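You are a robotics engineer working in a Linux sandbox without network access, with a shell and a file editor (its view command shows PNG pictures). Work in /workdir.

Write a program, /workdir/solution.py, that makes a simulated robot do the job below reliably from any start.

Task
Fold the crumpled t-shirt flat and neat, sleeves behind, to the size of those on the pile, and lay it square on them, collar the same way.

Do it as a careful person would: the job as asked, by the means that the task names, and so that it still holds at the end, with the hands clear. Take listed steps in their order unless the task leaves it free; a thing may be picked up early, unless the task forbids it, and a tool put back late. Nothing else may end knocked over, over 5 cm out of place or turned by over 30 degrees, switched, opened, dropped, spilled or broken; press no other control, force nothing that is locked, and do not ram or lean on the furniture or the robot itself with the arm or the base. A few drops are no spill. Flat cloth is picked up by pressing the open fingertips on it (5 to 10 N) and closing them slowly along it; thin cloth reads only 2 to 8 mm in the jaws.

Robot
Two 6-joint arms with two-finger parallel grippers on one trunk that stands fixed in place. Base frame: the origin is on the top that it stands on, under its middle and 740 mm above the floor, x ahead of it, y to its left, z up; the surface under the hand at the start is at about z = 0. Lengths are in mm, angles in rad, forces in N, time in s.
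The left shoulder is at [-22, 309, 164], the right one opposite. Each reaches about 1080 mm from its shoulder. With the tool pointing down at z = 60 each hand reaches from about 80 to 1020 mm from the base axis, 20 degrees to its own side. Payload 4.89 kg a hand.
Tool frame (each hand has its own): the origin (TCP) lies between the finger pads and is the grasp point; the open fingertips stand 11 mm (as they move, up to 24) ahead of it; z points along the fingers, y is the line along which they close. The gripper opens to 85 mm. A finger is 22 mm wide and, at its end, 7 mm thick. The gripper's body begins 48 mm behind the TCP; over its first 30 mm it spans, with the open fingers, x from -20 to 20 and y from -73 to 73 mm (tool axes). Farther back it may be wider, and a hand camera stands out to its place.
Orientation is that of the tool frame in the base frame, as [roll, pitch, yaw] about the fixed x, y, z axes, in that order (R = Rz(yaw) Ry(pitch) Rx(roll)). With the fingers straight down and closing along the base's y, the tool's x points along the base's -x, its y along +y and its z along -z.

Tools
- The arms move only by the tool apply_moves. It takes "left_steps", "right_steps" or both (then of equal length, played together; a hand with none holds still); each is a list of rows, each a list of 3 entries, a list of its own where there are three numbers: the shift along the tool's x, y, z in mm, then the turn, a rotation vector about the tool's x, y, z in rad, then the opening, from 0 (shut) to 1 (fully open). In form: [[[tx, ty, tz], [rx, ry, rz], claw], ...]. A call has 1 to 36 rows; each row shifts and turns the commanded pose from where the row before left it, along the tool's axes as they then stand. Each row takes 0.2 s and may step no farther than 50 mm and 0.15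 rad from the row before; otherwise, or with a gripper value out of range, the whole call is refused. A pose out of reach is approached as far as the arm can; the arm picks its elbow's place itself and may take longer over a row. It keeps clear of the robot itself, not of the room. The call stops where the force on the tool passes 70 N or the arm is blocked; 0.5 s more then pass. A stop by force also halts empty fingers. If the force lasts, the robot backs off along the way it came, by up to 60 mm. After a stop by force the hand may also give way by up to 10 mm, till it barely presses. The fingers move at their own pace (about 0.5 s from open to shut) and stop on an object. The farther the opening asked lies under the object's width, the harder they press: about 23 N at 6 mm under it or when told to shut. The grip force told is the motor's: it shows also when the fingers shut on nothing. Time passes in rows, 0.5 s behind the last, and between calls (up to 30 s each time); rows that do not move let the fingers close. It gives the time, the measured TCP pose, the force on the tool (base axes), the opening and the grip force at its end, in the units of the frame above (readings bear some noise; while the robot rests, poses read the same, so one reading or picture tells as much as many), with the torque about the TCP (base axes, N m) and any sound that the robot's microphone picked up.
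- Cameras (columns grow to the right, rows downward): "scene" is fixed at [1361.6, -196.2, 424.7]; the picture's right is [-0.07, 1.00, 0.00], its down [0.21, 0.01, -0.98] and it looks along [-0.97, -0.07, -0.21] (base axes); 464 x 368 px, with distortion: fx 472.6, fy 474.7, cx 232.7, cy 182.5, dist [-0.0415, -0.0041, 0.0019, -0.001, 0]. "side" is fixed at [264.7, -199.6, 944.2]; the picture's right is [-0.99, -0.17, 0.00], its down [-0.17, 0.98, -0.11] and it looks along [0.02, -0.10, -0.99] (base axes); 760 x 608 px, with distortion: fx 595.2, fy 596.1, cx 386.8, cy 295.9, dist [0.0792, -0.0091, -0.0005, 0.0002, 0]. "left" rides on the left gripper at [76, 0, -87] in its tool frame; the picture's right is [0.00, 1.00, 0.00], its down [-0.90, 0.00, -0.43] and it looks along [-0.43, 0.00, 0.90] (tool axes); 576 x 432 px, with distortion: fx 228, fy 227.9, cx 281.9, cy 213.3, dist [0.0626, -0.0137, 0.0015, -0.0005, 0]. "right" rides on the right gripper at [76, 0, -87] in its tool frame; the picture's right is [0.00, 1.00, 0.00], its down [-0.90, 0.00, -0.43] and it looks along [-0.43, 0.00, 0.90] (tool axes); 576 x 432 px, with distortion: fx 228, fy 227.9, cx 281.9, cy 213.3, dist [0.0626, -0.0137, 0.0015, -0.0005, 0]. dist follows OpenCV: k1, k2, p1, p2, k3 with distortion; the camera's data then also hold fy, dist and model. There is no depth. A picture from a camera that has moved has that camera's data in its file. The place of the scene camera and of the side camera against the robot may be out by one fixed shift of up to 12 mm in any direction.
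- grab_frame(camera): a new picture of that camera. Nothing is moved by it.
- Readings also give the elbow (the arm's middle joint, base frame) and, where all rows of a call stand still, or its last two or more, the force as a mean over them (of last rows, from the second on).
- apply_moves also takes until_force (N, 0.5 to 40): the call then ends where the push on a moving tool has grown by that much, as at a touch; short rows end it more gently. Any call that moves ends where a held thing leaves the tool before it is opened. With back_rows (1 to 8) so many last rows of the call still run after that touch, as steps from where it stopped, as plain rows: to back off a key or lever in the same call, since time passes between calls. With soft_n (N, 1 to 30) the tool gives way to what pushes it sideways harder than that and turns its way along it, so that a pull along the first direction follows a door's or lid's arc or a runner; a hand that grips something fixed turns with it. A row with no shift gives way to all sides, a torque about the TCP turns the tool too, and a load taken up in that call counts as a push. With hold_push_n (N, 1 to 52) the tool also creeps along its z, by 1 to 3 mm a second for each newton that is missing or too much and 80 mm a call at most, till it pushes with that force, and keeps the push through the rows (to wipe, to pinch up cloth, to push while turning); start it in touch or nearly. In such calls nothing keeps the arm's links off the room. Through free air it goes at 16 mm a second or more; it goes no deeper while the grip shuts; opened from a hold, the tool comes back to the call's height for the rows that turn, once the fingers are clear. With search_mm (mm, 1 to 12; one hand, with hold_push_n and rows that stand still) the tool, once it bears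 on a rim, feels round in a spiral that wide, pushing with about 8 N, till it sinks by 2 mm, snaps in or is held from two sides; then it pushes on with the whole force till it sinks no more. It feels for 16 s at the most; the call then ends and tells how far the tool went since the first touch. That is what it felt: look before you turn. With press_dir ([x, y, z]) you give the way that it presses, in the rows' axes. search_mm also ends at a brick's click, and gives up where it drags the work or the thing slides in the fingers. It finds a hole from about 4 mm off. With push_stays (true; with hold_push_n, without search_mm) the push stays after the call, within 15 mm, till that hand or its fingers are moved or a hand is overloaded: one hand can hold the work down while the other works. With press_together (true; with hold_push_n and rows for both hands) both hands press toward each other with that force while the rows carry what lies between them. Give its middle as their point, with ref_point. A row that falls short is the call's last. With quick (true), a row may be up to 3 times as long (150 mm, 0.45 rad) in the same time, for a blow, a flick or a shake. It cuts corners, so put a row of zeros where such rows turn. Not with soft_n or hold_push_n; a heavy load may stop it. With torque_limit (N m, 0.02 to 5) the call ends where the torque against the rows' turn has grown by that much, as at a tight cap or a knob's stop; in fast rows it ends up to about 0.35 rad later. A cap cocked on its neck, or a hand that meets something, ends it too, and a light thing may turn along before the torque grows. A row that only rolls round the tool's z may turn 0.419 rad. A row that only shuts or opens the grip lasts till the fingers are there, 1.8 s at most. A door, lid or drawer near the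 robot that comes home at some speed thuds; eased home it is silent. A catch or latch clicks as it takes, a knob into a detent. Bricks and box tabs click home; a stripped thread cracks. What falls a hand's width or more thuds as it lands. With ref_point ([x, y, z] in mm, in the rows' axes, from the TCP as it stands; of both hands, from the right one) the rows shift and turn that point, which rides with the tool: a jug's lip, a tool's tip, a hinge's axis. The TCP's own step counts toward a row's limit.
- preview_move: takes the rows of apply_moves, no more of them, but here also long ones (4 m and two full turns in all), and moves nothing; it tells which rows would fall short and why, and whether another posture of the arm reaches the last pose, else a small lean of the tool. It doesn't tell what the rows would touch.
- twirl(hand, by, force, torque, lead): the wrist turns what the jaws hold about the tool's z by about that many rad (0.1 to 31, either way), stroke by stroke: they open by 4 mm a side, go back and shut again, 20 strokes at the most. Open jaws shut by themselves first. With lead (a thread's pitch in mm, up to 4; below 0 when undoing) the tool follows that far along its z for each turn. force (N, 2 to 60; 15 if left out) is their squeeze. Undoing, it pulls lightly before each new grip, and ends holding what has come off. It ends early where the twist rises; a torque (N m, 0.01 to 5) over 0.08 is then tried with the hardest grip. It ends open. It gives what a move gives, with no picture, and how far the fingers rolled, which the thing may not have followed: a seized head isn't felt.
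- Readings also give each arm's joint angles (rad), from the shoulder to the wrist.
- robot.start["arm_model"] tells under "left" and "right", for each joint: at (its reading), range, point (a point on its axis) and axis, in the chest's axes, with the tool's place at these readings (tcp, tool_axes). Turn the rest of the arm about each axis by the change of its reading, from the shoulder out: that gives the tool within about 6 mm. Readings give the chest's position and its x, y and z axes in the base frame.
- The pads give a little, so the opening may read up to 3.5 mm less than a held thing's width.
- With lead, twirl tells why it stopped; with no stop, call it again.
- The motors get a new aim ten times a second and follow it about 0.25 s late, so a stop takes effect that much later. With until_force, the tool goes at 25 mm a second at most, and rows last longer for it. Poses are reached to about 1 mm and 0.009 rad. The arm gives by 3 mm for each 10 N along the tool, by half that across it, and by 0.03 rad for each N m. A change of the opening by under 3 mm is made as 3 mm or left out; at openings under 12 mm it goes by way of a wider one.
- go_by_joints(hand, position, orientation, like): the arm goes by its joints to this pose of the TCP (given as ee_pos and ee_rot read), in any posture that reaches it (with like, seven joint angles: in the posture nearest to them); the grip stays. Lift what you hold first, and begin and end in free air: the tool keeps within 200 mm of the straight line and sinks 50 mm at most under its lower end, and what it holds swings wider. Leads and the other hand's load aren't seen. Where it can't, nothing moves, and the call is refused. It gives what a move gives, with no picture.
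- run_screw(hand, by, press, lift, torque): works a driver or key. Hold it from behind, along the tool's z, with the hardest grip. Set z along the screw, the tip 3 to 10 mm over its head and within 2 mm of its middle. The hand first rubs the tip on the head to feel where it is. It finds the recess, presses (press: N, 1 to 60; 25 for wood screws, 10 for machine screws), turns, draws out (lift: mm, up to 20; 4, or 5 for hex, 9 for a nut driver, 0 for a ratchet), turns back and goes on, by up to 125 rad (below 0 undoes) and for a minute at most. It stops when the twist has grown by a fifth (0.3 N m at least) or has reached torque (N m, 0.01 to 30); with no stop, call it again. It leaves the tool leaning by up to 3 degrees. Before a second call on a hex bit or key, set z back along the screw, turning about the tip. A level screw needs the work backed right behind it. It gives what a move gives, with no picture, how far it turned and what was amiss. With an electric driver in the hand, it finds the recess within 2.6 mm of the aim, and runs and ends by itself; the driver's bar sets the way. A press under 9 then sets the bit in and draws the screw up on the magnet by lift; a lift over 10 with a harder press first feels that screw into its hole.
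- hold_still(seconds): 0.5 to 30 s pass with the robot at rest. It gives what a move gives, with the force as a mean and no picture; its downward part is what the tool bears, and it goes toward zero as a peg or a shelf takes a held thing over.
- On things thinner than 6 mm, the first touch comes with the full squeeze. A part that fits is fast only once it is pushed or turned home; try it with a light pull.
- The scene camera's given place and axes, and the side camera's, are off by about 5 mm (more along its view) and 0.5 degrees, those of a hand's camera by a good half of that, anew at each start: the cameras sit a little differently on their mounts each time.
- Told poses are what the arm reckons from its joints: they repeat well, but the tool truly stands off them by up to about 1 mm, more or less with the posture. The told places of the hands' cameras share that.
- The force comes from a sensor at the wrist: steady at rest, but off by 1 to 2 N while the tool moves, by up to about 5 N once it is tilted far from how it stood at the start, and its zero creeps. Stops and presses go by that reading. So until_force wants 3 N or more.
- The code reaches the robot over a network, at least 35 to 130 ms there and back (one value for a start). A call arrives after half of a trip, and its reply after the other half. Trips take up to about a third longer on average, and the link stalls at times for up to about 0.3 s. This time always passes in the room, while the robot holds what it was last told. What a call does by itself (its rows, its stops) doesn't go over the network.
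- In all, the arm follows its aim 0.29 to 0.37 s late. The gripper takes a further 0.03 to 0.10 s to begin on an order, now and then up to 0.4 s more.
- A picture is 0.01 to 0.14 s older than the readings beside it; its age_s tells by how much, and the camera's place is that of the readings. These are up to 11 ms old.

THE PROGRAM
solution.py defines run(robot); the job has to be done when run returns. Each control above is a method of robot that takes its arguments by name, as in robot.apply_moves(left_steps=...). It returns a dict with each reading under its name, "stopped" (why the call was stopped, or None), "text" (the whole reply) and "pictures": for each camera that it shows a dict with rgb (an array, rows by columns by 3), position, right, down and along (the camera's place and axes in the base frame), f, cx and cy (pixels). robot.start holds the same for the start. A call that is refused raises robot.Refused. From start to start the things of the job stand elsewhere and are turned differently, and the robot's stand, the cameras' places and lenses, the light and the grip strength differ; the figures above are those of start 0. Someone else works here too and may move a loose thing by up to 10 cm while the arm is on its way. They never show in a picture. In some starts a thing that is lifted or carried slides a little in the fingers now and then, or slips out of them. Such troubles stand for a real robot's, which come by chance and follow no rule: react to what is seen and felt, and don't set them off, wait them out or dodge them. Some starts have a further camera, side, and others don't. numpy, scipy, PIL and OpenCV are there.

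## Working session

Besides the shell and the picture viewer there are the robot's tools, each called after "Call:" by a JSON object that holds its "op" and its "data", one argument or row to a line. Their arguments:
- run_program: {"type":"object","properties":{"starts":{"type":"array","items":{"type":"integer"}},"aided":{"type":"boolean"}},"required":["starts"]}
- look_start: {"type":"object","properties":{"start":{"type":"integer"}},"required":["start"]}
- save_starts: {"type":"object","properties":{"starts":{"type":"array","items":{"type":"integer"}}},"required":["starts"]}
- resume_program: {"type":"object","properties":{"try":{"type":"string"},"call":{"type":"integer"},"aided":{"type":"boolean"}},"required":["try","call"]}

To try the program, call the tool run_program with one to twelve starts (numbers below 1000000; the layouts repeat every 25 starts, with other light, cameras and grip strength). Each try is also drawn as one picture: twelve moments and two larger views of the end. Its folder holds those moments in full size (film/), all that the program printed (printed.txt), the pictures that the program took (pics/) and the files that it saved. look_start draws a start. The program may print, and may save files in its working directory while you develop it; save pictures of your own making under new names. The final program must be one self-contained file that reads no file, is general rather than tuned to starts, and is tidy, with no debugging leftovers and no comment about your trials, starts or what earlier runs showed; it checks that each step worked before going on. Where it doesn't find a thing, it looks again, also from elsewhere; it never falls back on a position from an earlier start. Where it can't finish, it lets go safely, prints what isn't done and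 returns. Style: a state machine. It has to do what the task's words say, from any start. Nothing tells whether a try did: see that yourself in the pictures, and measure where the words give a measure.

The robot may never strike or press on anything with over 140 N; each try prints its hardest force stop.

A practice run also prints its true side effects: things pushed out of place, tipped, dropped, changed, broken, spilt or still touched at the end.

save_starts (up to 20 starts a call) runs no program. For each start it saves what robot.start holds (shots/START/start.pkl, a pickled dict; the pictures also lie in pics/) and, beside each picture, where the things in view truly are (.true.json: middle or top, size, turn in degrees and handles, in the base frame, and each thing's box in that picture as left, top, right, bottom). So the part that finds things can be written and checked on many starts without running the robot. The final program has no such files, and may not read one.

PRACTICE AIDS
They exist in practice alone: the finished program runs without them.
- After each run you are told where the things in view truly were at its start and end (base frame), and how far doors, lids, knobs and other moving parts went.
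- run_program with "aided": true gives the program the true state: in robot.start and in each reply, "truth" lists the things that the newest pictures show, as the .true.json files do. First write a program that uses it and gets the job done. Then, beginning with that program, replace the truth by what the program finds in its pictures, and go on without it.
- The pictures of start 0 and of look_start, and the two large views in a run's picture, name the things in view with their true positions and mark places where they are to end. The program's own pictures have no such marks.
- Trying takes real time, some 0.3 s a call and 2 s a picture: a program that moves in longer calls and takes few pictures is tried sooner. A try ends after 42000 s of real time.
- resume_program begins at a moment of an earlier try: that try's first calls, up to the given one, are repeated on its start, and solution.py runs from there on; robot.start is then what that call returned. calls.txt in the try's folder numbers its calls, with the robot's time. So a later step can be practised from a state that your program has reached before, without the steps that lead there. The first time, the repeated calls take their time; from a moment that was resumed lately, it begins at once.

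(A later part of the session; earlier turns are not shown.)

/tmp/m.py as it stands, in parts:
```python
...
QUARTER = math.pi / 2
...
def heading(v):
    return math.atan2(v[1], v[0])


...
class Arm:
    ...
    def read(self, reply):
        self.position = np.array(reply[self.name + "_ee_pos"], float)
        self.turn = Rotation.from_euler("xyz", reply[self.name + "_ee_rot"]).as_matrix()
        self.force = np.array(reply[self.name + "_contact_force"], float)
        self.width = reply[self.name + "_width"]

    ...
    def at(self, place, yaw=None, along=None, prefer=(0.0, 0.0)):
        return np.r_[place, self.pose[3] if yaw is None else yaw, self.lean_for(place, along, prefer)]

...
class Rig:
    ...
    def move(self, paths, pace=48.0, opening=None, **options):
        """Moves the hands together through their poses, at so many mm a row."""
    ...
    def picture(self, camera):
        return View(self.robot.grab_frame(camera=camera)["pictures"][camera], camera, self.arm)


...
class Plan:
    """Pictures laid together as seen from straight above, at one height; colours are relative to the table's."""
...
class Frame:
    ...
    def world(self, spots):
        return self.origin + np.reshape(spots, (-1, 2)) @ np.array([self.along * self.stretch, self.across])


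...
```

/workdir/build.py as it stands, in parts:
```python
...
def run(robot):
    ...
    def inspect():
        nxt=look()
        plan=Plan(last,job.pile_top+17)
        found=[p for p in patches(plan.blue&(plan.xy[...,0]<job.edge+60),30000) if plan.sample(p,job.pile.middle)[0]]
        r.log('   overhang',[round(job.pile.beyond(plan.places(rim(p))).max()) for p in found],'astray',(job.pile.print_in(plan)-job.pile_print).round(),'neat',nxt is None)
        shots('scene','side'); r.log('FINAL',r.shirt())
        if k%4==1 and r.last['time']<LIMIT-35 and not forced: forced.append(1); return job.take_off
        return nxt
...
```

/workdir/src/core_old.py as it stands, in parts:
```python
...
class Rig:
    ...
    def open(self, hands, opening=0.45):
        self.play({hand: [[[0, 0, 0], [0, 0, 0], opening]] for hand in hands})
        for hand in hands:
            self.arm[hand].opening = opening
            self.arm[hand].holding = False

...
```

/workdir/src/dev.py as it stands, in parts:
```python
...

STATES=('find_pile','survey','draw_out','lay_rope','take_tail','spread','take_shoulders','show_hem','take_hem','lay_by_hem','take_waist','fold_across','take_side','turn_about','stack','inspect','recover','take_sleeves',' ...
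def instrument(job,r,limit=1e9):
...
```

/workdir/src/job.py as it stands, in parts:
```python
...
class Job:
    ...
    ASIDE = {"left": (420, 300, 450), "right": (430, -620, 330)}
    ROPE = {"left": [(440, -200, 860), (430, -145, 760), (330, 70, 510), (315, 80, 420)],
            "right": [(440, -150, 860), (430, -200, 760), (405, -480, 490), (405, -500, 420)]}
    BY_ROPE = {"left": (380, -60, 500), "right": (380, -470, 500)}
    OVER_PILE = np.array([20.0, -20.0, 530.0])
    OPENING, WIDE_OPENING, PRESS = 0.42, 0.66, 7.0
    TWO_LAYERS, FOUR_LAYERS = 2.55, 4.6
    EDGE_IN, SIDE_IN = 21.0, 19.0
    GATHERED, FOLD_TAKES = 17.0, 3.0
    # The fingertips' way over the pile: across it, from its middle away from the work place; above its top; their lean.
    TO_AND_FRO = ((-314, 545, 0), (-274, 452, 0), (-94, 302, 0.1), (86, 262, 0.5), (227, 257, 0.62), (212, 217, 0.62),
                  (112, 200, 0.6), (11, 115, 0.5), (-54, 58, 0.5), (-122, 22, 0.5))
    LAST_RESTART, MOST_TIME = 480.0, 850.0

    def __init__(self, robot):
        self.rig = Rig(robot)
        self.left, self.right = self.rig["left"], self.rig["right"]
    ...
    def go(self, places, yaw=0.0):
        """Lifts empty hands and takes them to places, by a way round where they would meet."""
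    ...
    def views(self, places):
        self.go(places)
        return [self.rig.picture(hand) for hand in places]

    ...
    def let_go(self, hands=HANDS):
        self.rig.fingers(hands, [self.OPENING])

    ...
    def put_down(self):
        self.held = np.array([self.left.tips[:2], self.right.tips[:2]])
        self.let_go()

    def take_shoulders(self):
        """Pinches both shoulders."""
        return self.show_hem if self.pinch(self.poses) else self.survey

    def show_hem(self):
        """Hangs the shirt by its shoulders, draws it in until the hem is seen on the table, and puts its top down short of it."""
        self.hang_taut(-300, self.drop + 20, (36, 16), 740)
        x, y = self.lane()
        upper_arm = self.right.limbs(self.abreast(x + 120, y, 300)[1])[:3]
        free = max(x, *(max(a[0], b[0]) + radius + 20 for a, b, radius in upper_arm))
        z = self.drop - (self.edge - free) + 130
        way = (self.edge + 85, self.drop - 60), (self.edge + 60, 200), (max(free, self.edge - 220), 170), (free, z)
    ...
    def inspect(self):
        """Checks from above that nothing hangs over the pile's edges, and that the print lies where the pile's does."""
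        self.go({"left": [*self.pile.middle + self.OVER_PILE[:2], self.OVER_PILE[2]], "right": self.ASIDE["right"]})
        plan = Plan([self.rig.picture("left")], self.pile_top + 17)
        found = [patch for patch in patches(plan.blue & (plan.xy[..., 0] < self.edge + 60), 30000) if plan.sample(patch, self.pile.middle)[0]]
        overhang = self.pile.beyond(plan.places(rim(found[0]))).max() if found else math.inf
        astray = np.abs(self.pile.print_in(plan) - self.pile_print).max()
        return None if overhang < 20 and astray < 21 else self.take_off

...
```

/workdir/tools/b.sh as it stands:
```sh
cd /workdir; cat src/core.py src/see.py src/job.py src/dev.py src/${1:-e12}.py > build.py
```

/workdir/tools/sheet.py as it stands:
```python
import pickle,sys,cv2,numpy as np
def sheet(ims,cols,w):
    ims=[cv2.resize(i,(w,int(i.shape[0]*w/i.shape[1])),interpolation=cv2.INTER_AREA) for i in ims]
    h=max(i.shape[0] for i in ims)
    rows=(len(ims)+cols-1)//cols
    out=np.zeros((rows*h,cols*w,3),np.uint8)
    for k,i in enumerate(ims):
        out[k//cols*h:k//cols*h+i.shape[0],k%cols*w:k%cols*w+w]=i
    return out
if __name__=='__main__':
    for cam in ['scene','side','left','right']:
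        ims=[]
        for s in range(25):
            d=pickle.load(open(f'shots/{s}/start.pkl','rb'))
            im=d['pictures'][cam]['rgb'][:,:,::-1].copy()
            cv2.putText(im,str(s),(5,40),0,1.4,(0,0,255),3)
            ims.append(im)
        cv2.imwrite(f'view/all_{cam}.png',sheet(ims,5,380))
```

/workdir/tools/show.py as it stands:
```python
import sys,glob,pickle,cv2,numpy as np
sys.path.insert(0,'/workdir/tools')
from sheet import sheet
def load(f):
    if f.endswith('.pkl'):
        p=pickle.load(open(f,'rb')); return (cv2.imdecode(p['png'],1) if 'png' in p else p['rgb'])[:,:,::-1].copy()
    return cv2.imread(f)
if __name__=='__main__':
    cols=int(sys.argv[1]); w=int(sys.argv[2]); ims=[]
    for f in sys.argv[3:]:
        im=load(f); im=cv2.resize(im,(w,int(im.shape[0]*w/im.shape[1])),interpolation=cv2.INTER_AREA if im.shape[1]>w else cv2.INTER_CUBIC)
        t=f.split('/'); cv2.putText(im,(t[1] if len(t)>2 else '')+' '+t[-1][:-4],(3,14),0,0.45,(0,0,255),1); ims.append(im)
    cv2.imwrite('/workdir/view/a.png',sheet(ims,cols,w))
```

View /workdir/view/a.png

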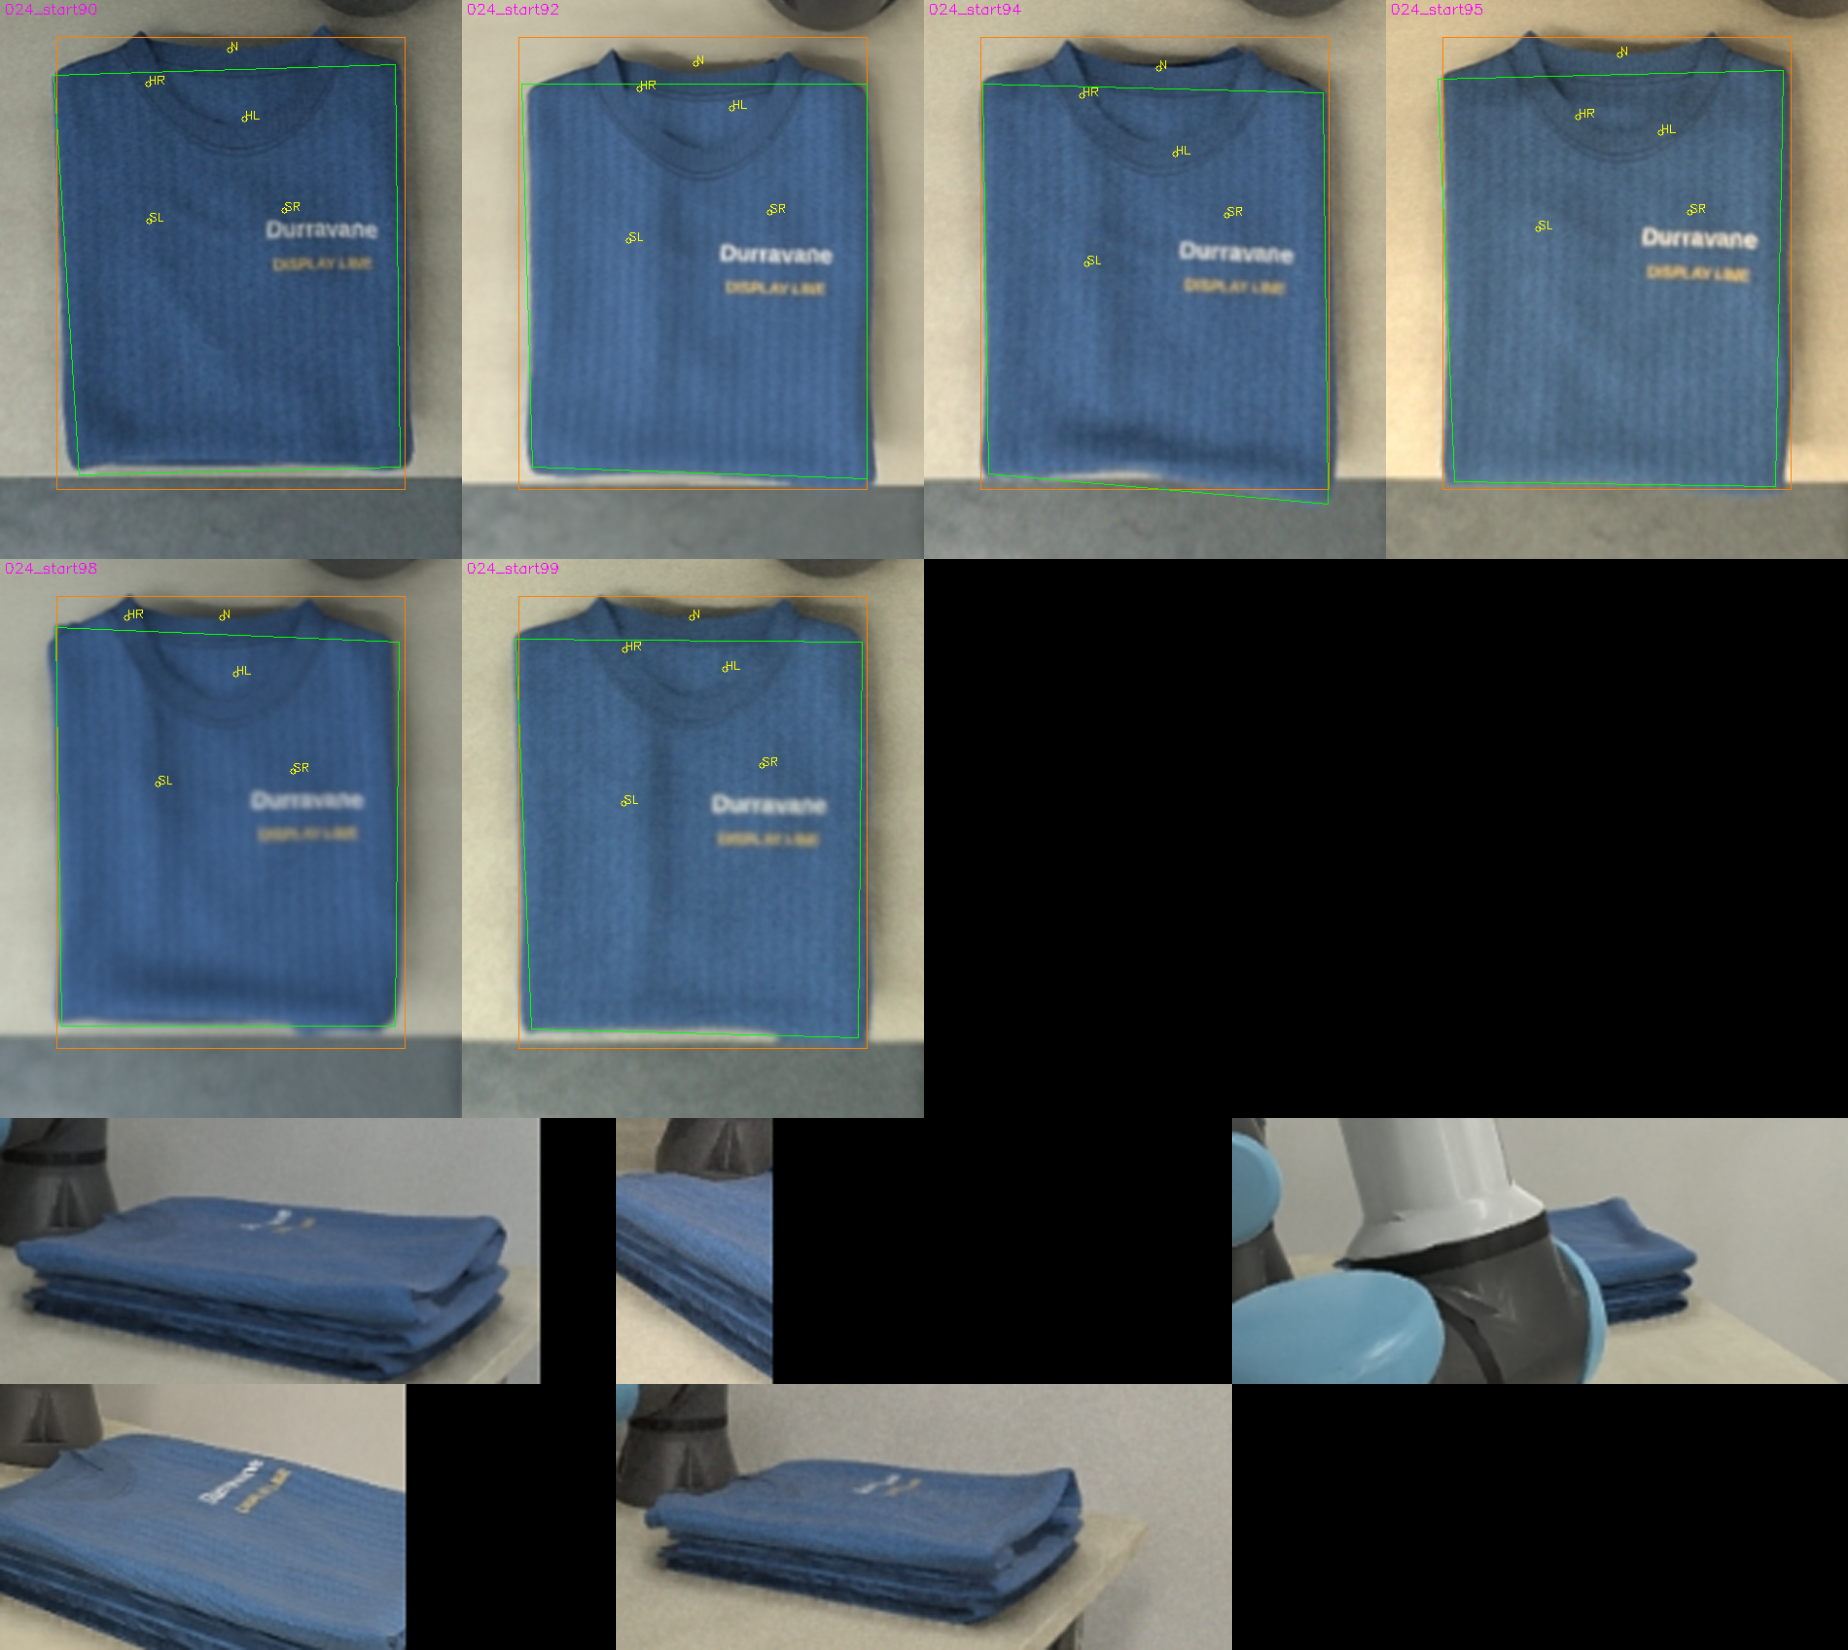

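```bash
cd /workdir; python3 - <<'E'
p='src/job.py'; s=open(p).read()
s=s.replace('''        self.let_go()
        return self.inspect

''','''        self.let_go()
        return self.pat

    def pat(self):
        """Pats the side folds flat with the open fingertips."""
        pile, yaw = self.pile, heading(self.pile.frame.along) - QUARTER
        spots = pile.frame.world([(pile.length - back, way * (pile.width / 2 - 16)) for back, way in ((58, 1), (58, -1), (175, -1))])
        self.go({"left": [*spots[0], self.pile_top + 110, yaw], "right": self.ASIDE["right"]})
        dabs = [self.left.at([*spot, self.pile_top + up], yaw) for spot in spots for up in (72, 25, 24, 72)]
        self.rig.move({"left": dabs}, pace=[48, 16, 1, 25] * len(spots), opening=1.0)
        return self.inspect

''')
s=s.replace('''self.go({"left": [*self.pile.middle + self.OVER_PILE[:2], self.OVER_PILE[2]], "right": self.ASIDE["right"]})
        plan = Plan([self.rig.picture("left")], self.pile_top + 17)''','''plan = Plan(self.views({"left": [*self.pile.middle + self.OVER_PILE[:2], self.OVER_PILE[2]]}), self.pile_top + 17)''')
open(p,'w').write(s)
p='src/dev.py'; s=open(p).read()
s=s.replace("'stack','inspect'","'stack','pat','inspect'")
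open(p,'w').write(s)
E
ls shots shots/7 shots/7/pics; cat shots/7/pics/*scene*.true.json; python3 tools/show.py 2 900 shots/7/pics/*.png; python3 -c "
import pickle; d=pickle.load(open('shots/7/start.pkl','rb')); print(d['text'][:1500]); print(d['arm_model']['left']['point'][0],d['arm_model']['right']['point'][0]); print({k:v['position'] for k,v in d['pictures'].items()})"
```

```text
shots:
0
1
10
11
12
13
14
15
16
17
18
19
2
20
21
22
23
24
25
26
27
28
29
3
30
31
32
33
34
35
36
37
38
39
4
5
6
7
8
9

shots/7:
pics
start.pkl

shots/7/pics:
000_left.json
000_left.png
000_left.true.json
000_right.json
000_right.png
000_right.true.json
000_scene.json
000_scene.png
000_scene.true.json
000_side.json
000_side.png
000_side.true.json
{"time_s": 0.0, "things": [{"name": "blue work t-shirt", "centre": [241.0, -172.0, 16.0], "corners": [[48.0, -204.0, 13.0], [264.0, -410.0, 23.0], [368.0, -17.0, 40.0], [123.0, 15.0, 30.0]], "top_z": 62.0, "own_corners": [[197.0, -195.0, 36.0], [302.0, -258.0, 38.0], [301.0, -163.0, 35.0], [161.0, -160.0, 43.0]], "lies_open": 0.29, "neck": [316.0, -61.0, 35.0], "box": [45, 234, 285, 373]}, {"name": "white basket", "centre": [590.0, 310.0, 30.0], "size": [300.0, 230.0, 60.0], "yaw": -90.0, "tilt": 0, "foot_top_z": [0.0, 60.0]}]}time: 0.0
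left_ee_pos: [471.7, -52.2, 249.2]
left_ee_rot: [3.142, 0.0, -3.142]
left_contact_force: [0.0, 0.0, 0.0]
left_moment: [0.0, 0.0, 0.0]
left_width: 85.3
left_gripper_force: 0.0
left_joint angles: [0.639, 0.305, 0.0, 1.466, 1.772, 1.571, 0.639]
left_elbow: [157.9, 337.8, 569.1]
right_ee_pos: [523.0, -575.2, 259.6]
right_ee_rot: [-3.141, 0.002, 3.141]
right_contact_force: [0.0, 0.0, 0.0]
right_moment: [0.0, 0.0, 0.0]
right_width: 85.3
right_gripper_force: 0.1
right_joint angles: [-0.602, -0.031, 0.0, 1.826, 1.796, 1.571, -0.602]
right_elbow: [52.9, -406.9, 589.0]
chest position: [0.0, 0.1, 164.0]
chest axes: [[1.0, 0.0004, 0.0], [-0.0004, 1.0, 0.0], [0.0, 0.0, 1.0]]
[60.0, 420.0, 0.0] [60.0, -420.0, 0.0]
{'scene': array([470.2, 432. , 470.5]), 'right': array([ 447.5, -575.7,  347. ]), 'left': array([394.7, -51.9, 336. ]), 'side': array([ 253.9, -229.6, 1006.2])}
```

View /workdir/view/a.png

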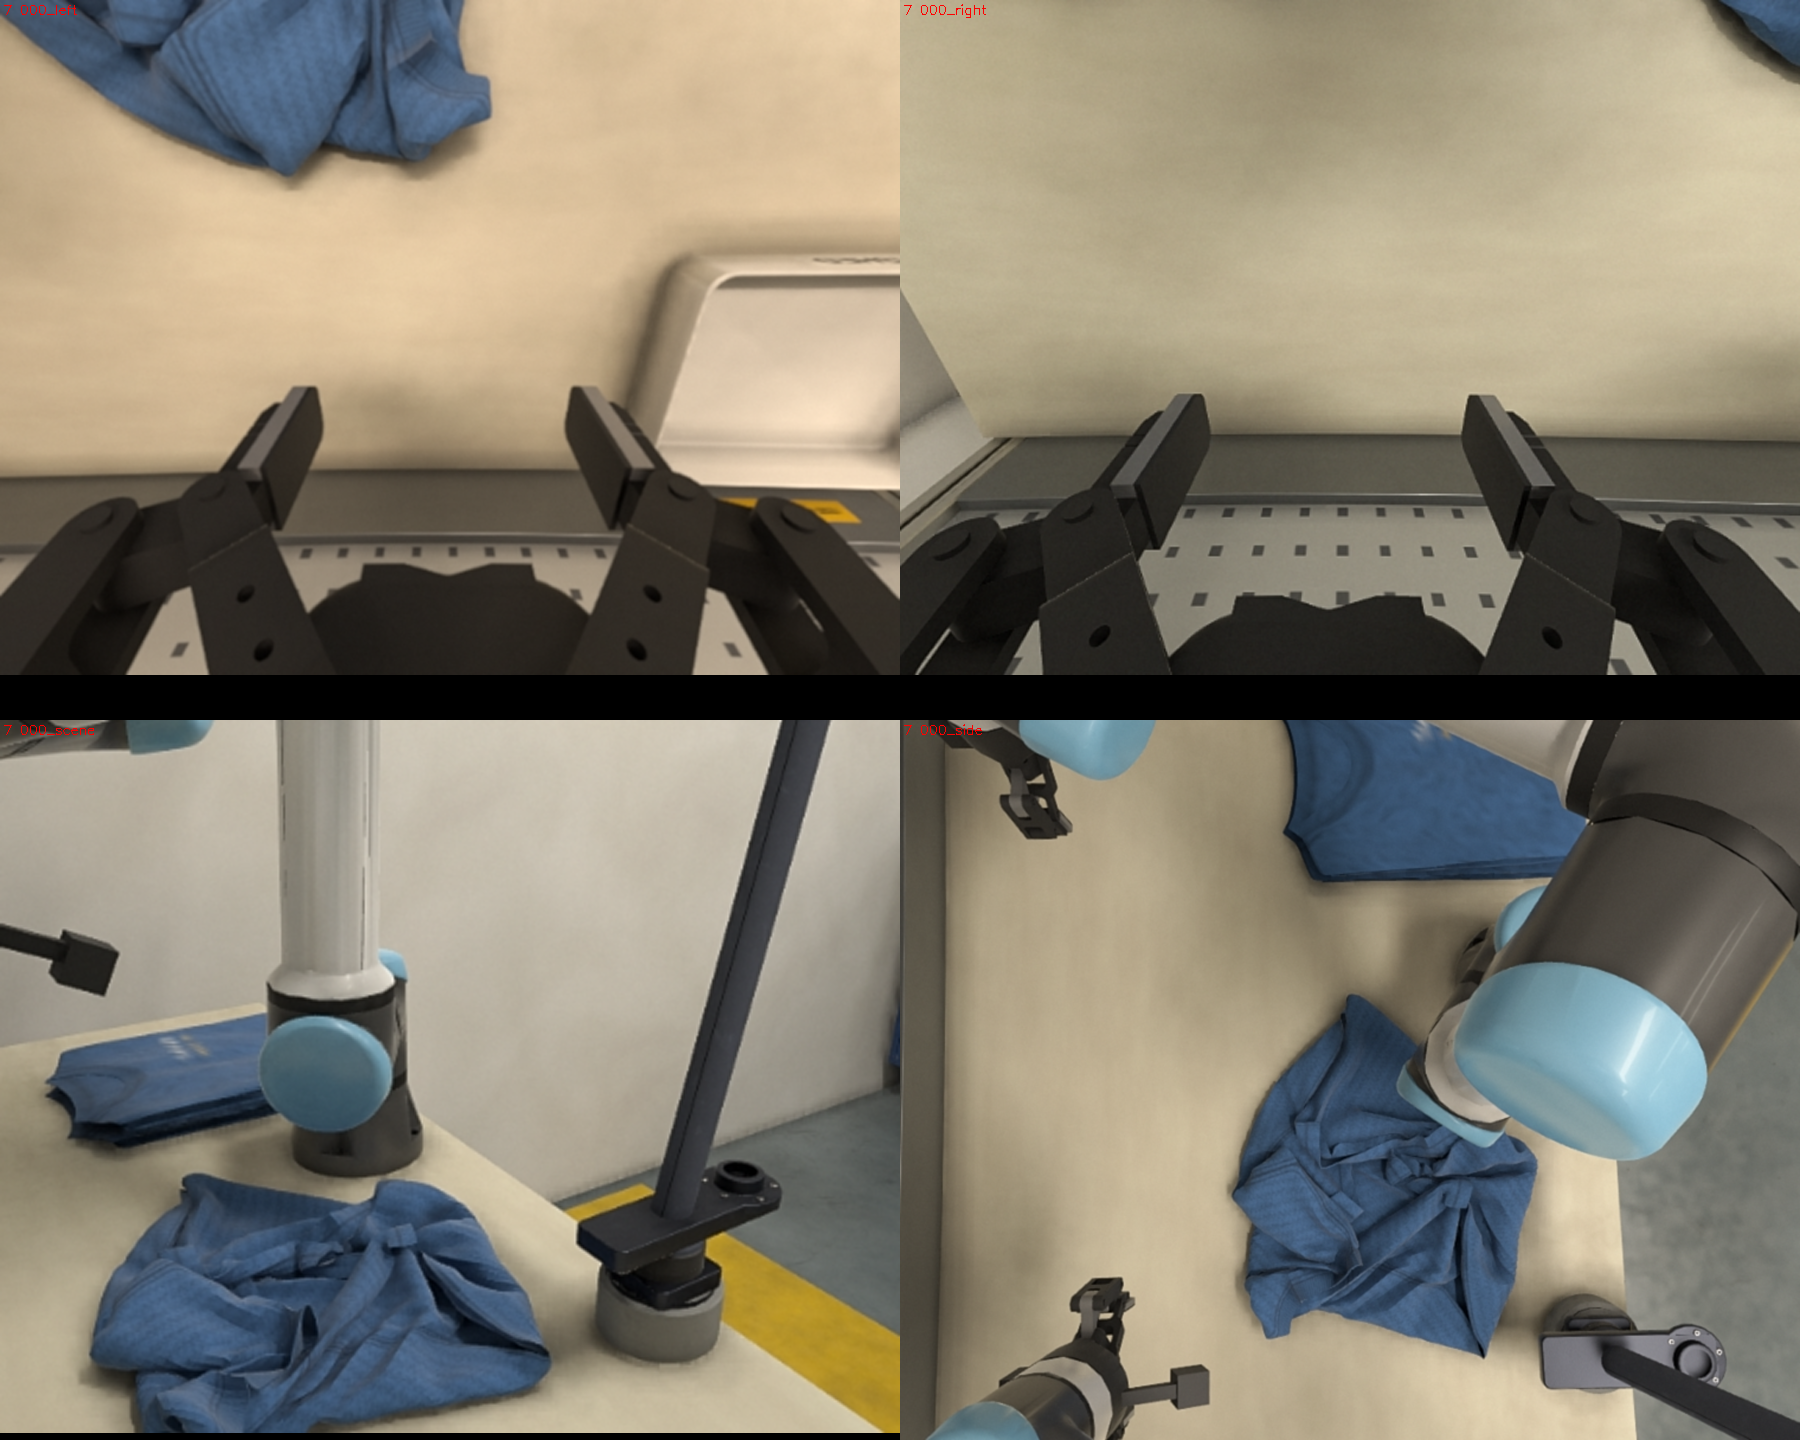

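```bash
cd /workdir; cat tools/mm.sh; sh tools/b.sh; sed -i 's/GATHERED, FOLD_TAKES = 17.0, 3.0/GATHERED, FOLD_TAKES = 17.0, -17.0/' build.py; sed -n 1,200p tools/mock.py | head -220
```

```text
# mm.sh STATE|- n1 n2 : run the mock on two starts
cd /workdir; st=$1; shift; [ $st = - ] && st=
for n in "$@"; do timeout 280 python tools/mock4.py $n $st > /tmp/m$n.txt 2>&1 & done; wait
for n in "$@"; do grep -v "TOUCH.*{('[a-z]*', 7): ([-0-9, ]*)}" /tmp/m$n.txt; grep -v '^#\|^--' /tmp/mock$n/log.txt | tail -22; done
"""Stand-in for the robot: kinematics, clearances and a paper-like cloth."""
import sys,pickle,json,os,numpy as np,importlib.util,cv2,math
sys.path.insert(0,'/workdir/tools')
from kin import Kin
from scipy.spatial.transform import Rotation as Rot
from scipy.spatial import cKDTree
SIDE=np.array([(0,17),(45,12),(78,0),(93,18),(206,68),(365,185),(277,307),(236,283),(236,660)],float)
POLY=np.r_[SIDE,SIDE[:0:-1]*[-1,1]]
G=np.stack(np.meshgrid(np.arange(-366,367,3.),np.arange(0,661,3.)),-1).reshape(-1,2)
G=G[[cv2.pointPolygonTest(POLY.astype('f4'),tuple(map(float,p)),False)>=0 for p in G]]
def nrm(v): return v/np.linalg.norm(v)
class Mock:
    class Refused(Exception): pass
    def __init__(s,n,m):
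        d=pickle.load(open(f'/workdir/shots/{n}/start.pkl','rb')); s.start=d; s.m=m; s.rng=np.random.default_rng(n)
        d['truth']=json.load(open(f'/workdir/shots/{n}/pics/000_side.true.json'))['things']
        s.K={h:Kin(d['arm_model'][h],np.array(d['chest position'])) for h in('left','right')}
        s.q={h:s.K[h].at.copy() for h in s.K}; s.p={h:np.array(d[h+'_ee_pos']) for h in s.K}; s.R={h:Rot.from_euler('xyz',d[h+'_ee_rot']).as_matrix() for h in s.K}
        s.w={h:85. for h in s.K}; s.t=0; s.arms={h:m.Arm(h,d) for h in s.K}
        t=[t for t in d['truth'] if 'neck' in t][0]
        s.P=np.array(t['centre'][:2])+(G-[0,330])*[.5,.55]; s.hold={}; s.top={}; s.w0={}; s.face=0; s.pile=np.array([161,244 if n%25 in(9,20) else 294.]); s.f={h:np.zeros(3) for h in s.K}
    def rep(s,stopped=None):
        r={'stopped':stopped,'text':'','time':round(s.t,1),'pictures':{}}
        for h in s.K:
            r[h+'_ee_pos']=s.p[h].round(1).tolist(); r[h+'_ee_rot']=Rot.from_matrix(s.R[h]).as_euler('xyz').tolist()
            q=s.q[h]; r[h+'_joint angles']=[q[0],q[1],0,*q[2:]]; r[h+'_contact_force']=s.f[h].tolist(); r[h+'_width']=s.w[h]
        return r
    def cloth(s):
        hs=list(s.hold)
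        if len(hs)==1 and s.top[hs[0]]>700:
            h=hs[0]; d=np.linalg.norm(G-G[s.hold[h]],axis=1); e=G[d.argmax()]-G[s.hold[h]]; c=(G-G[s.hold[h]])@nrm(e[::-1]*[1,-1])
            s.P=s.p[h][:2]+np.c_[c*0.22+(h=='left')*0.3*np.maximum(d-s.p[h][2],0),(20-np.maximum(d-s.p[h][2]+40,0)*0.97)*(1 if h=='left' else -1)]; s.face=0; s.far=d.argmax()
        if len(hs)==2:
            a,b=G[s.hold['left']],G[s.hold['right']]; A,B=s.p['left'][:2],s.p['right'][:2]
            T=max(0,np.linalg.norm(A-B)-np.linalg.norm(a-b)+20)*0.15; u=np.r_[nrm(A-B),0]; s.f={'left':-T*u,'right':T*u}
            e=nrm(a-b+1e-6); E=nrm(A-B); c=(G-b)@(e[::-1]*[1,-1])
            tag=s.dev.tag; U=np.where(abs(G[:,0])>140,np.sign(G[:,0])*280-G[:,0],G[:,0]); n=E[::-1]*[1,-1]
            if tag in('stack','restack'):
                s.f={h:np.zeros(3) for h in s.K}
                s.P=(A+B)/2+np.outer(np.where(G[:,1]<363,G[:,1],np.maximum(726-G[:,1],100))-61,n)+np.outer(U,E); s.face=1
            elif tag=='fold_across':
                s.f={h:np.zeros(3) for h in s.K}
                if s.p['left'][2]>200:
                    s.tip=np.array([(A+B)[0]/2-25,-300.]); s.P=s.tip+np.c_[U,np.minimum(G[:,1],450)]
                elif hasattr(s,'tip'): s.P=s.tip+np.c_[U,np.where(G[:,1]<352,G[:,1],np.maximum(704-G[:,1],55))]
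            elif tag=='spread' and min(s.top.values())>400:
                if s.w0.get('laid'): pass
                else:
                    s.P=(A+B)/2+np.outer((G-(a+b)/2)@e,E)+np.outer(abs(c)-26*(abs(c)>0),n); s.face=-np.sign(a[0])
                    if s.p['left'][2]<60: s.w0={'laid':1,'B':B.copy(),'P':s.P.copy()}
            elif tag=='fold_far_side' and min(s.top.values())>45:
                g=nrm(np.array([s.P0[G[:,0]==0][-1]-s.P0[G[:,0]==0][0]])[0]); n=g[::-1]*[1,-1]
                mid=(s.at+B)/2@n-11; d=s.P0@n-mid; s.P=s.P0-2*np.outer(np.maximum(d,0),n)
        else: s.f={h:np.zeros(3) for h in s.K}; s.w0={}
    def apply_moves(s,**kw):
        k=3 if kw.get('quick') else 1
        ns=[len(kw[h+'_steps']) for h in s.K if h+'_steps' in kw]; assert len(set(ns))==1 and 1<=ns[0]<=36
        s.t+=0.2*ns[0]+0.8+(1 if 'hold_push_n' in kw else 0)
        bad={h:[] for h in s.K}; near=(999,); pole=(999,); back=(999,); stopped=None
        for i in range(ns[0]):
            for h in s.K:
                if h+'_steps' not in kw: continue
                d,rv,o=kw[h+'_steps'][i]
                assert np.linalg.norm(d)<=50*k+1e-6 and np.linalg.norm(rv)<=0.15*k and 0<=o<=1,(d,rv,o)
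                s.p[h]=s.p[h]+s.R[h]@d; s.R[h]=s.R[h]@Rot.from_rotvec(rv).as_matrix()
                if o>0: s.hold.pop(h,None)
                elif 'hold_push_n' in kw:
                    dd=np.linalg.norm(s.P-s.p[h][:2],axis=1)
                    if dd.min()<10:
                        c=np.flatnonzero(dd<dd.min()+2.5); s.hold[h]=c[np.argmin(abs(G[c,0]))]; s.top[h]=0; s.at=s.p['right'][:2].copy(); s.P0=s.P.copy()
                        nr=lambda u,v:np.linalg.norm(G-[u,v],axis=1).argmin()
                        if s.dev.tag=='draw_out' and h=='left': s.sg=s.rng.choice([-1,1]); s.hold[h]=nr(s.sg*222,520)
                        if s.dev.tag=='take_tail': s.hold[h]=nr(-s.sg*330,205) if h=='right' else nr(*(G[s.far]*0.97+[0,10]))
                        for kk in s.top: s.top[kk]=0
                s.w[h]=round(o*85,1) if o>0 else (8.0 if s.dev.tag in('take_hem','take_packet') else 3.0)*(h in s.hold)
                if h in s.hold: s.top[h]=max(s.top[h],s.p[h][2])
                s.q[h],e=s.K[h].ik(s.p[h],s.R[h],s.q[h])
                W=s.p[h]-242*s.R[h][:,2]; rr=np.linalg.norm((W-s.K[h].pt[0])[:2])
                if e>2 or rr<np.interp(s.p[h][2],[300,600],[258,170]) or abs(np.sin(s.q[h][4]))<0.25: bad[h].append((s.p[h].round().tolist(),round(e),round(rr),s.q[h].round(2).tolist()))
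                if 'until_force' in kw and s.p[h][2]<59: stopped='touch'
            r=s.rep()
            for a in s.arms.values(): a.read(r)
            L={h:a.limbs() for h,a in s.arms.items()}
            near=min(near,(round(s.m.clearance(L['left'],L['right'])),i,s.p['left'].round().tolist(),s.p['right'].round().tolist()))
            for h in L: pole=min(pole,(round(s.m.clearance(L[h],[(np.array([0,0,0.]),np.array([0,0,60.]),45),(np.array([-60,0,105.]),np.array([45,0,105.]),33),(np.array([0,0,100.]),np.array([-120,0,800.]),18)])),h,s.p[h].round().tolist()))
            for h in L: back=min(back,(round(min(min(a[0],b[0])-r for a,b,r in L[h])),h,s.p[h].round().tolist()))
            if stopped: break
        s.cloth(); s.n=getattr(s,'n',0)+1
        for h in s.K:
            if bad[h]: print('  REACH',round(s.t),s.dev.tag,h,len(bad[h]),bad[h][0],bad[h][-1])
        if near[0]<40: print('  ARMS',round(s.t),s.dev.tag,near)
        if back[0]<-238: print('  BACK',round(s.t),s.dev.tag,back)
        if pole[0]<25: print('  POLE',round(s.t),s.dev.tag,pole)
        return s.rep(stopped)
    def grab_frame(s,camera):
        p=dict(s.start['pictures'][camera])
        if camera in s.K:
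            R=s.R[camera]; p['position']=s.p[camera]+R@[76,0,-87]; p['right']=R@[0,1,0]; p['down']=R@[-.903,0,-.43]; p['along']=R@[-.43,0,.903]; p['dist']=np.zeros(5)
            v,u=np.mgrid[:432,:576]; ray=((u-p['cx'])/p['f'])[...,None]*p['right']+((v-p['cy'])/p.get('fy',p['f']))[...,None]*p['down']+p['along']
            def px(P): return np.round((np.asarray(P)[...,::-1]+[1200,400])/2).astype('i4')
            tex=np.full((700,1100,3),(205,198,178),'u1'); m=np.zeros((700,1100),'u1'); q=np.clip(px(s.P),0,[1099,699]); m[q[:,1],q[:,0]]=1
            tex[cv2.morphologyEx(m,cv2.MORPH_CLOSE,np.ones((4,4),'u1'))>0]=(58,92,145)
            if s.face>0:
                q=np.clip(px(s.P[(abs(abs(G[:,0])-70)<45)&(abs(G[:,1]-200)<12)]),0,[1099,699]); m[:]=0; m[q[:,1],q[:,0]]=1; tex[cv2.dilate(m,np.ones((2,2),'u1'))>0]=(200,200,200)
            tex[475:]=(120,125,128)
            pl=np.zeros((700,1100),'u1'); cv2.fillPoly(pl,[px(s.pile+s.m.Outline(272,358).corners[:,::-1]+[6,0])],1)
            def hit(z):
                P=p['position']-ray*((p['position'][2]-z)/np.minimum(ray[...,2:],-1e-3)); return ((P[...,1]+1200)/2).astype('f4'),((P[...,0]+400)/2).astype('f4')
            p['rgb']=cv2.remap(tex,*hit(4),1,borderValue=(120,125,128)); p['rgb'][cv2.remap(pl,*hit(29),0)>0]=(58,92,145)
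        r=s.rep(); r['pictures']={camera:p}
        t=dict([t for t in s.start['truth'] if 'neck' in t][0]); at=lambda u,v:[*s.P[np.linalg.norm(G-[u,v],axis=1).argmin()],5]
        t['own_corners']=[at(-230,655),at(230,655),at(360,185),at(-360,185)]; t['neck']=at(0,18); r['truth']=[t]; return r
    def preview_move(s,**kw): return {'text':'every row is in reach'}
    def hold_still(s,seconds): s.t+=seconds; return s.rep()
if __name__=='__main__':
    spec=importlib.util.spec_from_file_location('solution','/workdir/solution.py'); m=importlib.util.module_from_spec(spec); spec.loader.exec_module(m)
    for n in sys.argv[1:]:
        os.system(f'rm -rf /tmp/mock{n}; mkdir -p /tmp/mock{n}'); os.chdir(f'/tmp/mock{n}')
        r=Mock(int(n),m); r.dev=type('D',(),{'tag':''})
        if hasattr(m,'DevRobot'):
            init=getattr(m,'_init',m.DevRobot.__init__); m._init=init
            def new(self,robot): init(self,robot); robot.dev=self
            m.DevRobot.__init__=new
        m.run(r); print('start',n,'sim time',round(r.t))
```

```bash
cd /workdir; sed -i 's/if k%4==1 and r.last/if False and r.last/' build.py; time sh tools/mm.sh - 0 9 2>&1 | cut -c1-220
```

```text
> 9 survey
> 10 draw_out
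  pinch 19 draw_out right [416. -34.] [[222.0, 525.0]]
> 19 lay_rope
> 25 take_tail
  pinch 32 take_tail left [ 458. -194.] [[-308.0, 167.0], [-277.0, 120.0]]
> 32 spread
> 43 survey
> 46 take_shoulders
  pinch 52 take_shoulders left [255.  -7.] [[-179.0, 72.0]]
  pinch 52 take_shoulders right [ 473. -421.] [[306.0, 158.0]]
> 52 show_hem
> 67 take_hem
  pinch 76 take_hem left [472.  -6.] [[-215.0, 649.0], [-215.0, 617.0]]
  pinch 76 take_hem right [ 408. -432.] [[215.0, 639.0]]
> 76 lay_by_hem
> 86 take_waist
  pinch 97 take_waist left [410.  84.] [[-215.0, 373.0]]
  pinch 105 take_waist right [ 403. -339.] [[215.0, 394.0]]
> 105 fold_across
> 113 take_side
> 120 take_sleeves
> 120 take_shoulders
  pinch 127 take_shoulders left [382.  -0.] [[-298.0, 167.0]]
  pinch 127 take_shoulders right [ 330. -516.] [[300.0, 259.0]]
> 127 show_hem
  TOUCH 139 show_hem {('right', 1): (-38, 16), ('right', 2): (-6, 16)}
  TOUCH 142 show_hem {('right', 1): (-24, 0)}
> 143 take_hem
  TOUCH 146 take_hem {('right', 0): (-5, 9)}
> 146 survey
  TOUCH 147 survey {('right', 0): (-5, 1)}
> 147 draw_out
  TOUCH 149 draw_out {('right', 0): (-5, 4)}
  TOUCH 151 draw_out {('right', 0): (-5, 5)}
  pinch 154 draw_out right [ 271. -259.] [[43.0, 575.0], [-64.0, 660.0], [54.0, 660.0]]
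  TOUCH 154 draw_out {('right', 0): (-5, 8)}
> 154 lay_rope
> 161 take_tail
  pinch 168 take_tail left [ 468. -421.] [[-235.0, 277.0], [-241.0, 94.0], [-325.0, 225.0], [-254.0, 163.0], [-326.0, 165.0]]
> 168 spread
> 179 survey
> 182 draw_out
start 0 sim time 182 real 166
   1 t=10.4 survey>draw_out
   2 t=31.6 take_tail>spread
   grips [([175.0, 77.0], [255.0, -7.0], 12), ([-300.0, 160.0], [473.0, -421.0], 0)]
   halves [[0.93, 38.0, 350.0], [0.93, 24.0, 319.0]] 0.985 span 432.17755306885607
   3 t=46.0 survey>take_shoulders mis 0.16 right 1.0
   4 t=76.2 take_hem>lay_by_hem w 468 st 470 at [ 461. -223.] -8.5
   slant 0.03
   sides [ 238.688 -222.682]
   sides [    nan -231.55]
   5 t=105.0 take_waist>fold_across w nan st 444 at [ 143. -123.] -177.9 depths [21. 22.]
   fold [ 170. -248.] 2.4
   6 t=120.2 take_side>take_sleeves w 469 st 480 l 357 as 3 collar [20. 97.]
   pile [[348. 294.]] 0.0 277 365 top 38.0 edge 550.0
   grips [([259.0, 185.0], [382.0, 0.0], 0), ([-259.0, 185.0], [330.0, -516.0], 0)]
   7 t=145.6 take_hem>survey w 361 st 108 at [ 321. -165.] 25.9
   halves [[-3.11, -45.0, 271.0], [-3.16, 46.0, 270.0]] 0.97 span 612.6135362676142
   8 t=146.8 survey>draw_out mis 0.90 right -0.0
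   9 t=167.6 take_tail>spread
   halves [[3.09, 24.0, 219.0], [3.09, 40.0, 219.0]] 0.97 span 429.01834707974615
   10 t=181.6 survey>draw_out mis 0.63 right -0.0
END Enough()
Wed Dec 30 05:58:11 2026
> 8 survey
> 10 draw_out
  pinch 18 draw_out right [302. -98.] [[222.0, 546.0]]
> 18 lay_rope
> 24 take_tail
  pinch 30 take_tail left [ 482. -222.] [[-348.0, 189.0]]
> 30 spread
  POLE 42 spread (19, 'left', [160.0, 45.0, 37.0])
  POLE 43 spread (19, 'left', [160.0, 45.0, 37.0])
> 43 survey
  POLE 46 survey (23, 'left', [160.0, 45.0, 73.0])
> 46 take_shoulders
  pinch 52 take_shoulders left [280. -46.] [[-193.0, 96.0]]
  pinch 52 take_shoulders right [ 503. -381.] [[193.0, 96.0]]
> 52 show_hem
> 66 take_hem
> 69 survey
  TOUCH 70 survey {('right', 1): (-7, 1)}
> 70 draw_out
  TOUCH 72 draw_out {('right', 1): (-7, 0)}
  pinch 78 draw_out right [ 414. -146.] [[-43.0, 639.0]]
> 78 lay_rope
> 84 take_tail
  pinch 91 take_tail left [ 420. -308.] [[-301.0, 159.0]]
> 91 spread
  POLE 101 spread (19, 'left', [160.0, 45.0, 37.0])
  POLE 102 spread (19, 'left', [160.0, 45.0, 37.0])
> 102 survey
  POLE 105 survey (23, 'left', [160.0, 45.0, 73.0])
> 105 draw_out
  pinch 112 draw_out left [492. -63.] [[64.0, 33.0]]
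> 112 lay_rope
> 118 take_tail
  pinch 125 take_tail right [394. -76.] [[-136.0, 653.0], [0.0, 636.0], [-70.0, 639.0]]
> 125 spread
  POLE 139 spread (19, 'left', [160.0, 45.0, 37.0])
  POLE 140 spread (19, 'left', [160.0, 45.0, 37.0])
> 140 survey
  POLE 143 survey (23, 'left', [160.0, 45.0, 73.0])
  TOUCH 143 survey {('right', 0): (-21, 10)}
> 143 draw_out
  TOUCH 145 draw_out {('right', 0): (-21, 4)}
  TOUCH 147 draw_out {('right', 0): (-21, 5)}
  pinch 150 draw_out right [ 350. -270.] [[-256.0, 295.0], [-243.0, 265.0], [-290.0, 290.0]]
  TOUCH 150 draw_out {('right', 0): (-21, 8)}
> 150 lay_rope
  TOUCH 153 lay_rope {('right', 0): (-2, 0)}
> 156 take_tail
  TOUCH 160 take_tail {('left', 7): (-37, 12), ('left', 6): (-15, 12), ('left', 8): (-15, 11)}
  pinch 163 take_tail left [ 386. -400.] [[298.0, 201.0], [252.0, 106.0]]
  TOUCH 163 take_tail {('left', 6): (-15, 8), ('left', 7): (-35, 0), ('left', 8): (-12, 0)}
> 163 spread
  ARMS 166 spread (14, 2, [395.0, -342.0, 201.0], [412.0, -502.0, 420.0], (14, 7, 8), [[-1.52, 0.0, 0.0], [-1.57, -0.0, 0.0]])
  POLE 176 spread (19, 'left', [160.0, 45.0, 37.0])
  TOUCH 176 spread {('right', 0): (-1, 22)}
  POLE 177 spread (19, 'left', [160.0, 45.0, 37.0])
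  TOUCH 177 spread {('right', 0): (-1, 0)}
> 177 survey
  POLE 180 survey (23, 'left', [160.0, 45.0, 73.0])
  TOUCH 180 survey {('right', 0): (-8, 10)}
> 180 draw_out
start 9 sim time 180 real 176
Wed Dec 30 05:55:30 2026
layout 9
   pile [[347. 244.]] -0.0 277 365 top 38.0 edge 550.0
   1 t=9.8 survey>draw_out
   2 t=30.2 take_tail>spread
   grips [([205.0, 91.0], [280.0, -46.0], 0), ([-205.0, 91.0], [503.0, -381.0], 0)]
   halves [[0.97, 54.0, 368.0], [0.97, 54.0, 345.0]] 0.97 span 360.0
   3 t=45.8 survey>take_shoulders mis 0.19 right 1.0
   4 t=68.8 take_hem>survey w 354 st 264 at [ 440. -140.] -14.4
   halves [[-2.6, 27.0, 230.0], [-2.86, 41.0, 230.0]] 1.0 span 396.0
   5 t=70.2 survey>draw_out mis 0.59 right -0.0
   6 t=90.8 take_tail>spread
   halves [[-2.63, 64.0, 330.0], [-2.63, 13.0, 305.0]] 0.97 span 560.5850461484484
   7 t=105.2 survey>draw_out mis 0.41 right -0.0
   8 t=124.8 take_tail>spread
   halves [[1.08, 64.0, 325.0], [1.08, 64.0, 277.0]] 1.0 span 669.098809670789
   9 t=142.8 survey>draw_out mis 1.03 right 0.0
   10 t=163.4 take_tail>spread
   halves [[3.12, -36.0, 233.0], [2.86, 20.0, 233.0]] 1.0 span 565.7889974407843
   11 t=180.2 survey>draw_out mis 0.66 right 0.0
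END Enough()
Wed Dec 30 05:58:27 2026
real	3m2.567s
user	5m37.979s
sys	0m3.040s
```

```bash
cd /workdir; tail -45 tools/mock4.py | cut -c1-260
```

```text
                yy,xx=np.mgrid[lo[1]:hi[1],lo[0]:hi[0]]; w1=((xx-a[0])*(d[1]-a[1])-(d[0]-a[0])*(yy-a[1]))/den; w2=((b[0]-a[0])*(yy-a[1])-(xx-a[0])*(b[1]-a[1]))/den
                z=a[2]+w1*(b[2]-a[2])+w2*(d[2]-a[2]); m=(w1>=0)&(w2>=0)&(w1+w2<=1)&(z>zb[yy,xx])
                if X[t,:,2].max()<-5: m&=~tab[yy,xx]
                U=c.uv[c.T[t]]; uv=U[0]+w1[m][:,None]*(U[1]-U[0])+w2[m][:,None]*(U[2]-U[0]); col=np.tile(np.array((58,92,145.))*lit[t],(len(uv),1))
                if f[t]<0:
                    col[(abs(uv[:,0]+60)<40)&(abs(uv[:,1]-189)<12)]=(200,200,200)
                    col[abs(np.hypot(uv[:,0]/84,(uv[:,1]-5)/90)-1)<0.02]*=0.85
                zb[yy[m],xx[m]]=z[m]; im[yy[m],xx[m]]=np.clip(col,0,255)
            p['rgb']=im
        r=s.rep(); r['pictures']={camera:p}
        t=dict([t for t in s.start['truth'] if 'neck' in t][0]); at=lambda u,v:c.at(u,v).round().tolist()
        t={'centre':t['centre'],'lies_open':0,'own_corners':[at(-236,660),at(236,660),at(365,185),at(-365,185)],'neck':at(0,17),'box':[c.x.min(0).round().tolist(),c.x.max(0).round().tolist()]}; r['truth']=[t]; return r
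    def preview_move(s,**kw): return {'text':'every row is in reach'}
    def hold_still(s,seconds): s.t+=seconds; s.c.wait(min(seconds,1)); return s.rep()
def load(f='/workdir/build.py'):
    spec=importlib.util.spec_from_file_location('solution',f); m=importlib.util.module_from_spec(spec); sys.modules['solution']=m; spec.loader.exec_module(m); return m
if __name__=='__main__':
    m=load(); n=sys.argv[1]; d=f'/tmp/mock{n}'
    if len(sys.argv)>2:
        # resume from the saved beginning of a state
        r,saved=pickle.load(open(f'{d}/{sys.argv[2]}.st','rb')); r.m=m; r.c.film=[]
    else: os.system(f'rm -rf {d}; mkdir -p {d}'); r=Mock(int(n),m); saved=None
    os.chdir(d); r.dev=type('D',(),{'tag':''})
    init=m.DevRobot.__init__
    def new(self,robot): init(self,robot); robot.dev=self
    m.DevRobot.__init__=new
    def run(job,state=None):
        if saved:
            rob=job.rig.robot; job.__dict__.update(saved); job.rig.robot=rob; state=getattr(job,sys.argv[2]); rob.last.update(r.rep())
        state=state or job.find_pile
        while state:
            rob,dev=job.rig.robot,r.dev; job.rig.robot=r.m=r.dev=None
            pickle.dump((r,{k:v for k,v in job.__dict__.items() if not callable(v) and not k.isupper()}),open(f'{state.tag}.st','wb')); job.rig.robot,r.m,r.dev=rob,m,dev
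            t=time.process_time()
            try: state=state()
            except m.Stopped: state=job.recover
            if os.environ.get('LAY1') and getattr(state,'tag',None)=='survey' and r.n==0:
                r.n=1; k=r.k; c=Cloth(Lg=(14,11,17,14)[k],mu=(.7,.7,.7,.45)[k],mut=(.5,.5,.5,.45)[k],seed=k); c.boxes,c.film,c.t=r.c.boxes,r.c.film,r.c.t; r.c=c
                P=np.array([-270,135.]); d=nrm(np.array([236,(515,560,530,575)[k]])-P); a=(c.uv-P)@d; b=(c.uv-P)@[d[1],-d[0]]
                y0=min(60,job.beside_pile(60)); c.x=np.c_[150+np.abs(b)*0.97,y0-40-a*0.97,2+np.clip(b/12+0.5,0,1)*6]; c.v[:]=0; c.wait(0.6)
                job.held=np.array([(158,y0),(158,y0-650.)])
            print('>',round(r.t),getattr(state,'tag',None),flush=True)
    m.Job.run=run
    t=time.time(); m.run(r); print('start',n,'sim time',round(r.t),'real',round(time.time()-t))
    r.c.snap('top','under','side','front',size=330,span=480); sheet(r.c.film,6,f'{d}/film.png')
```

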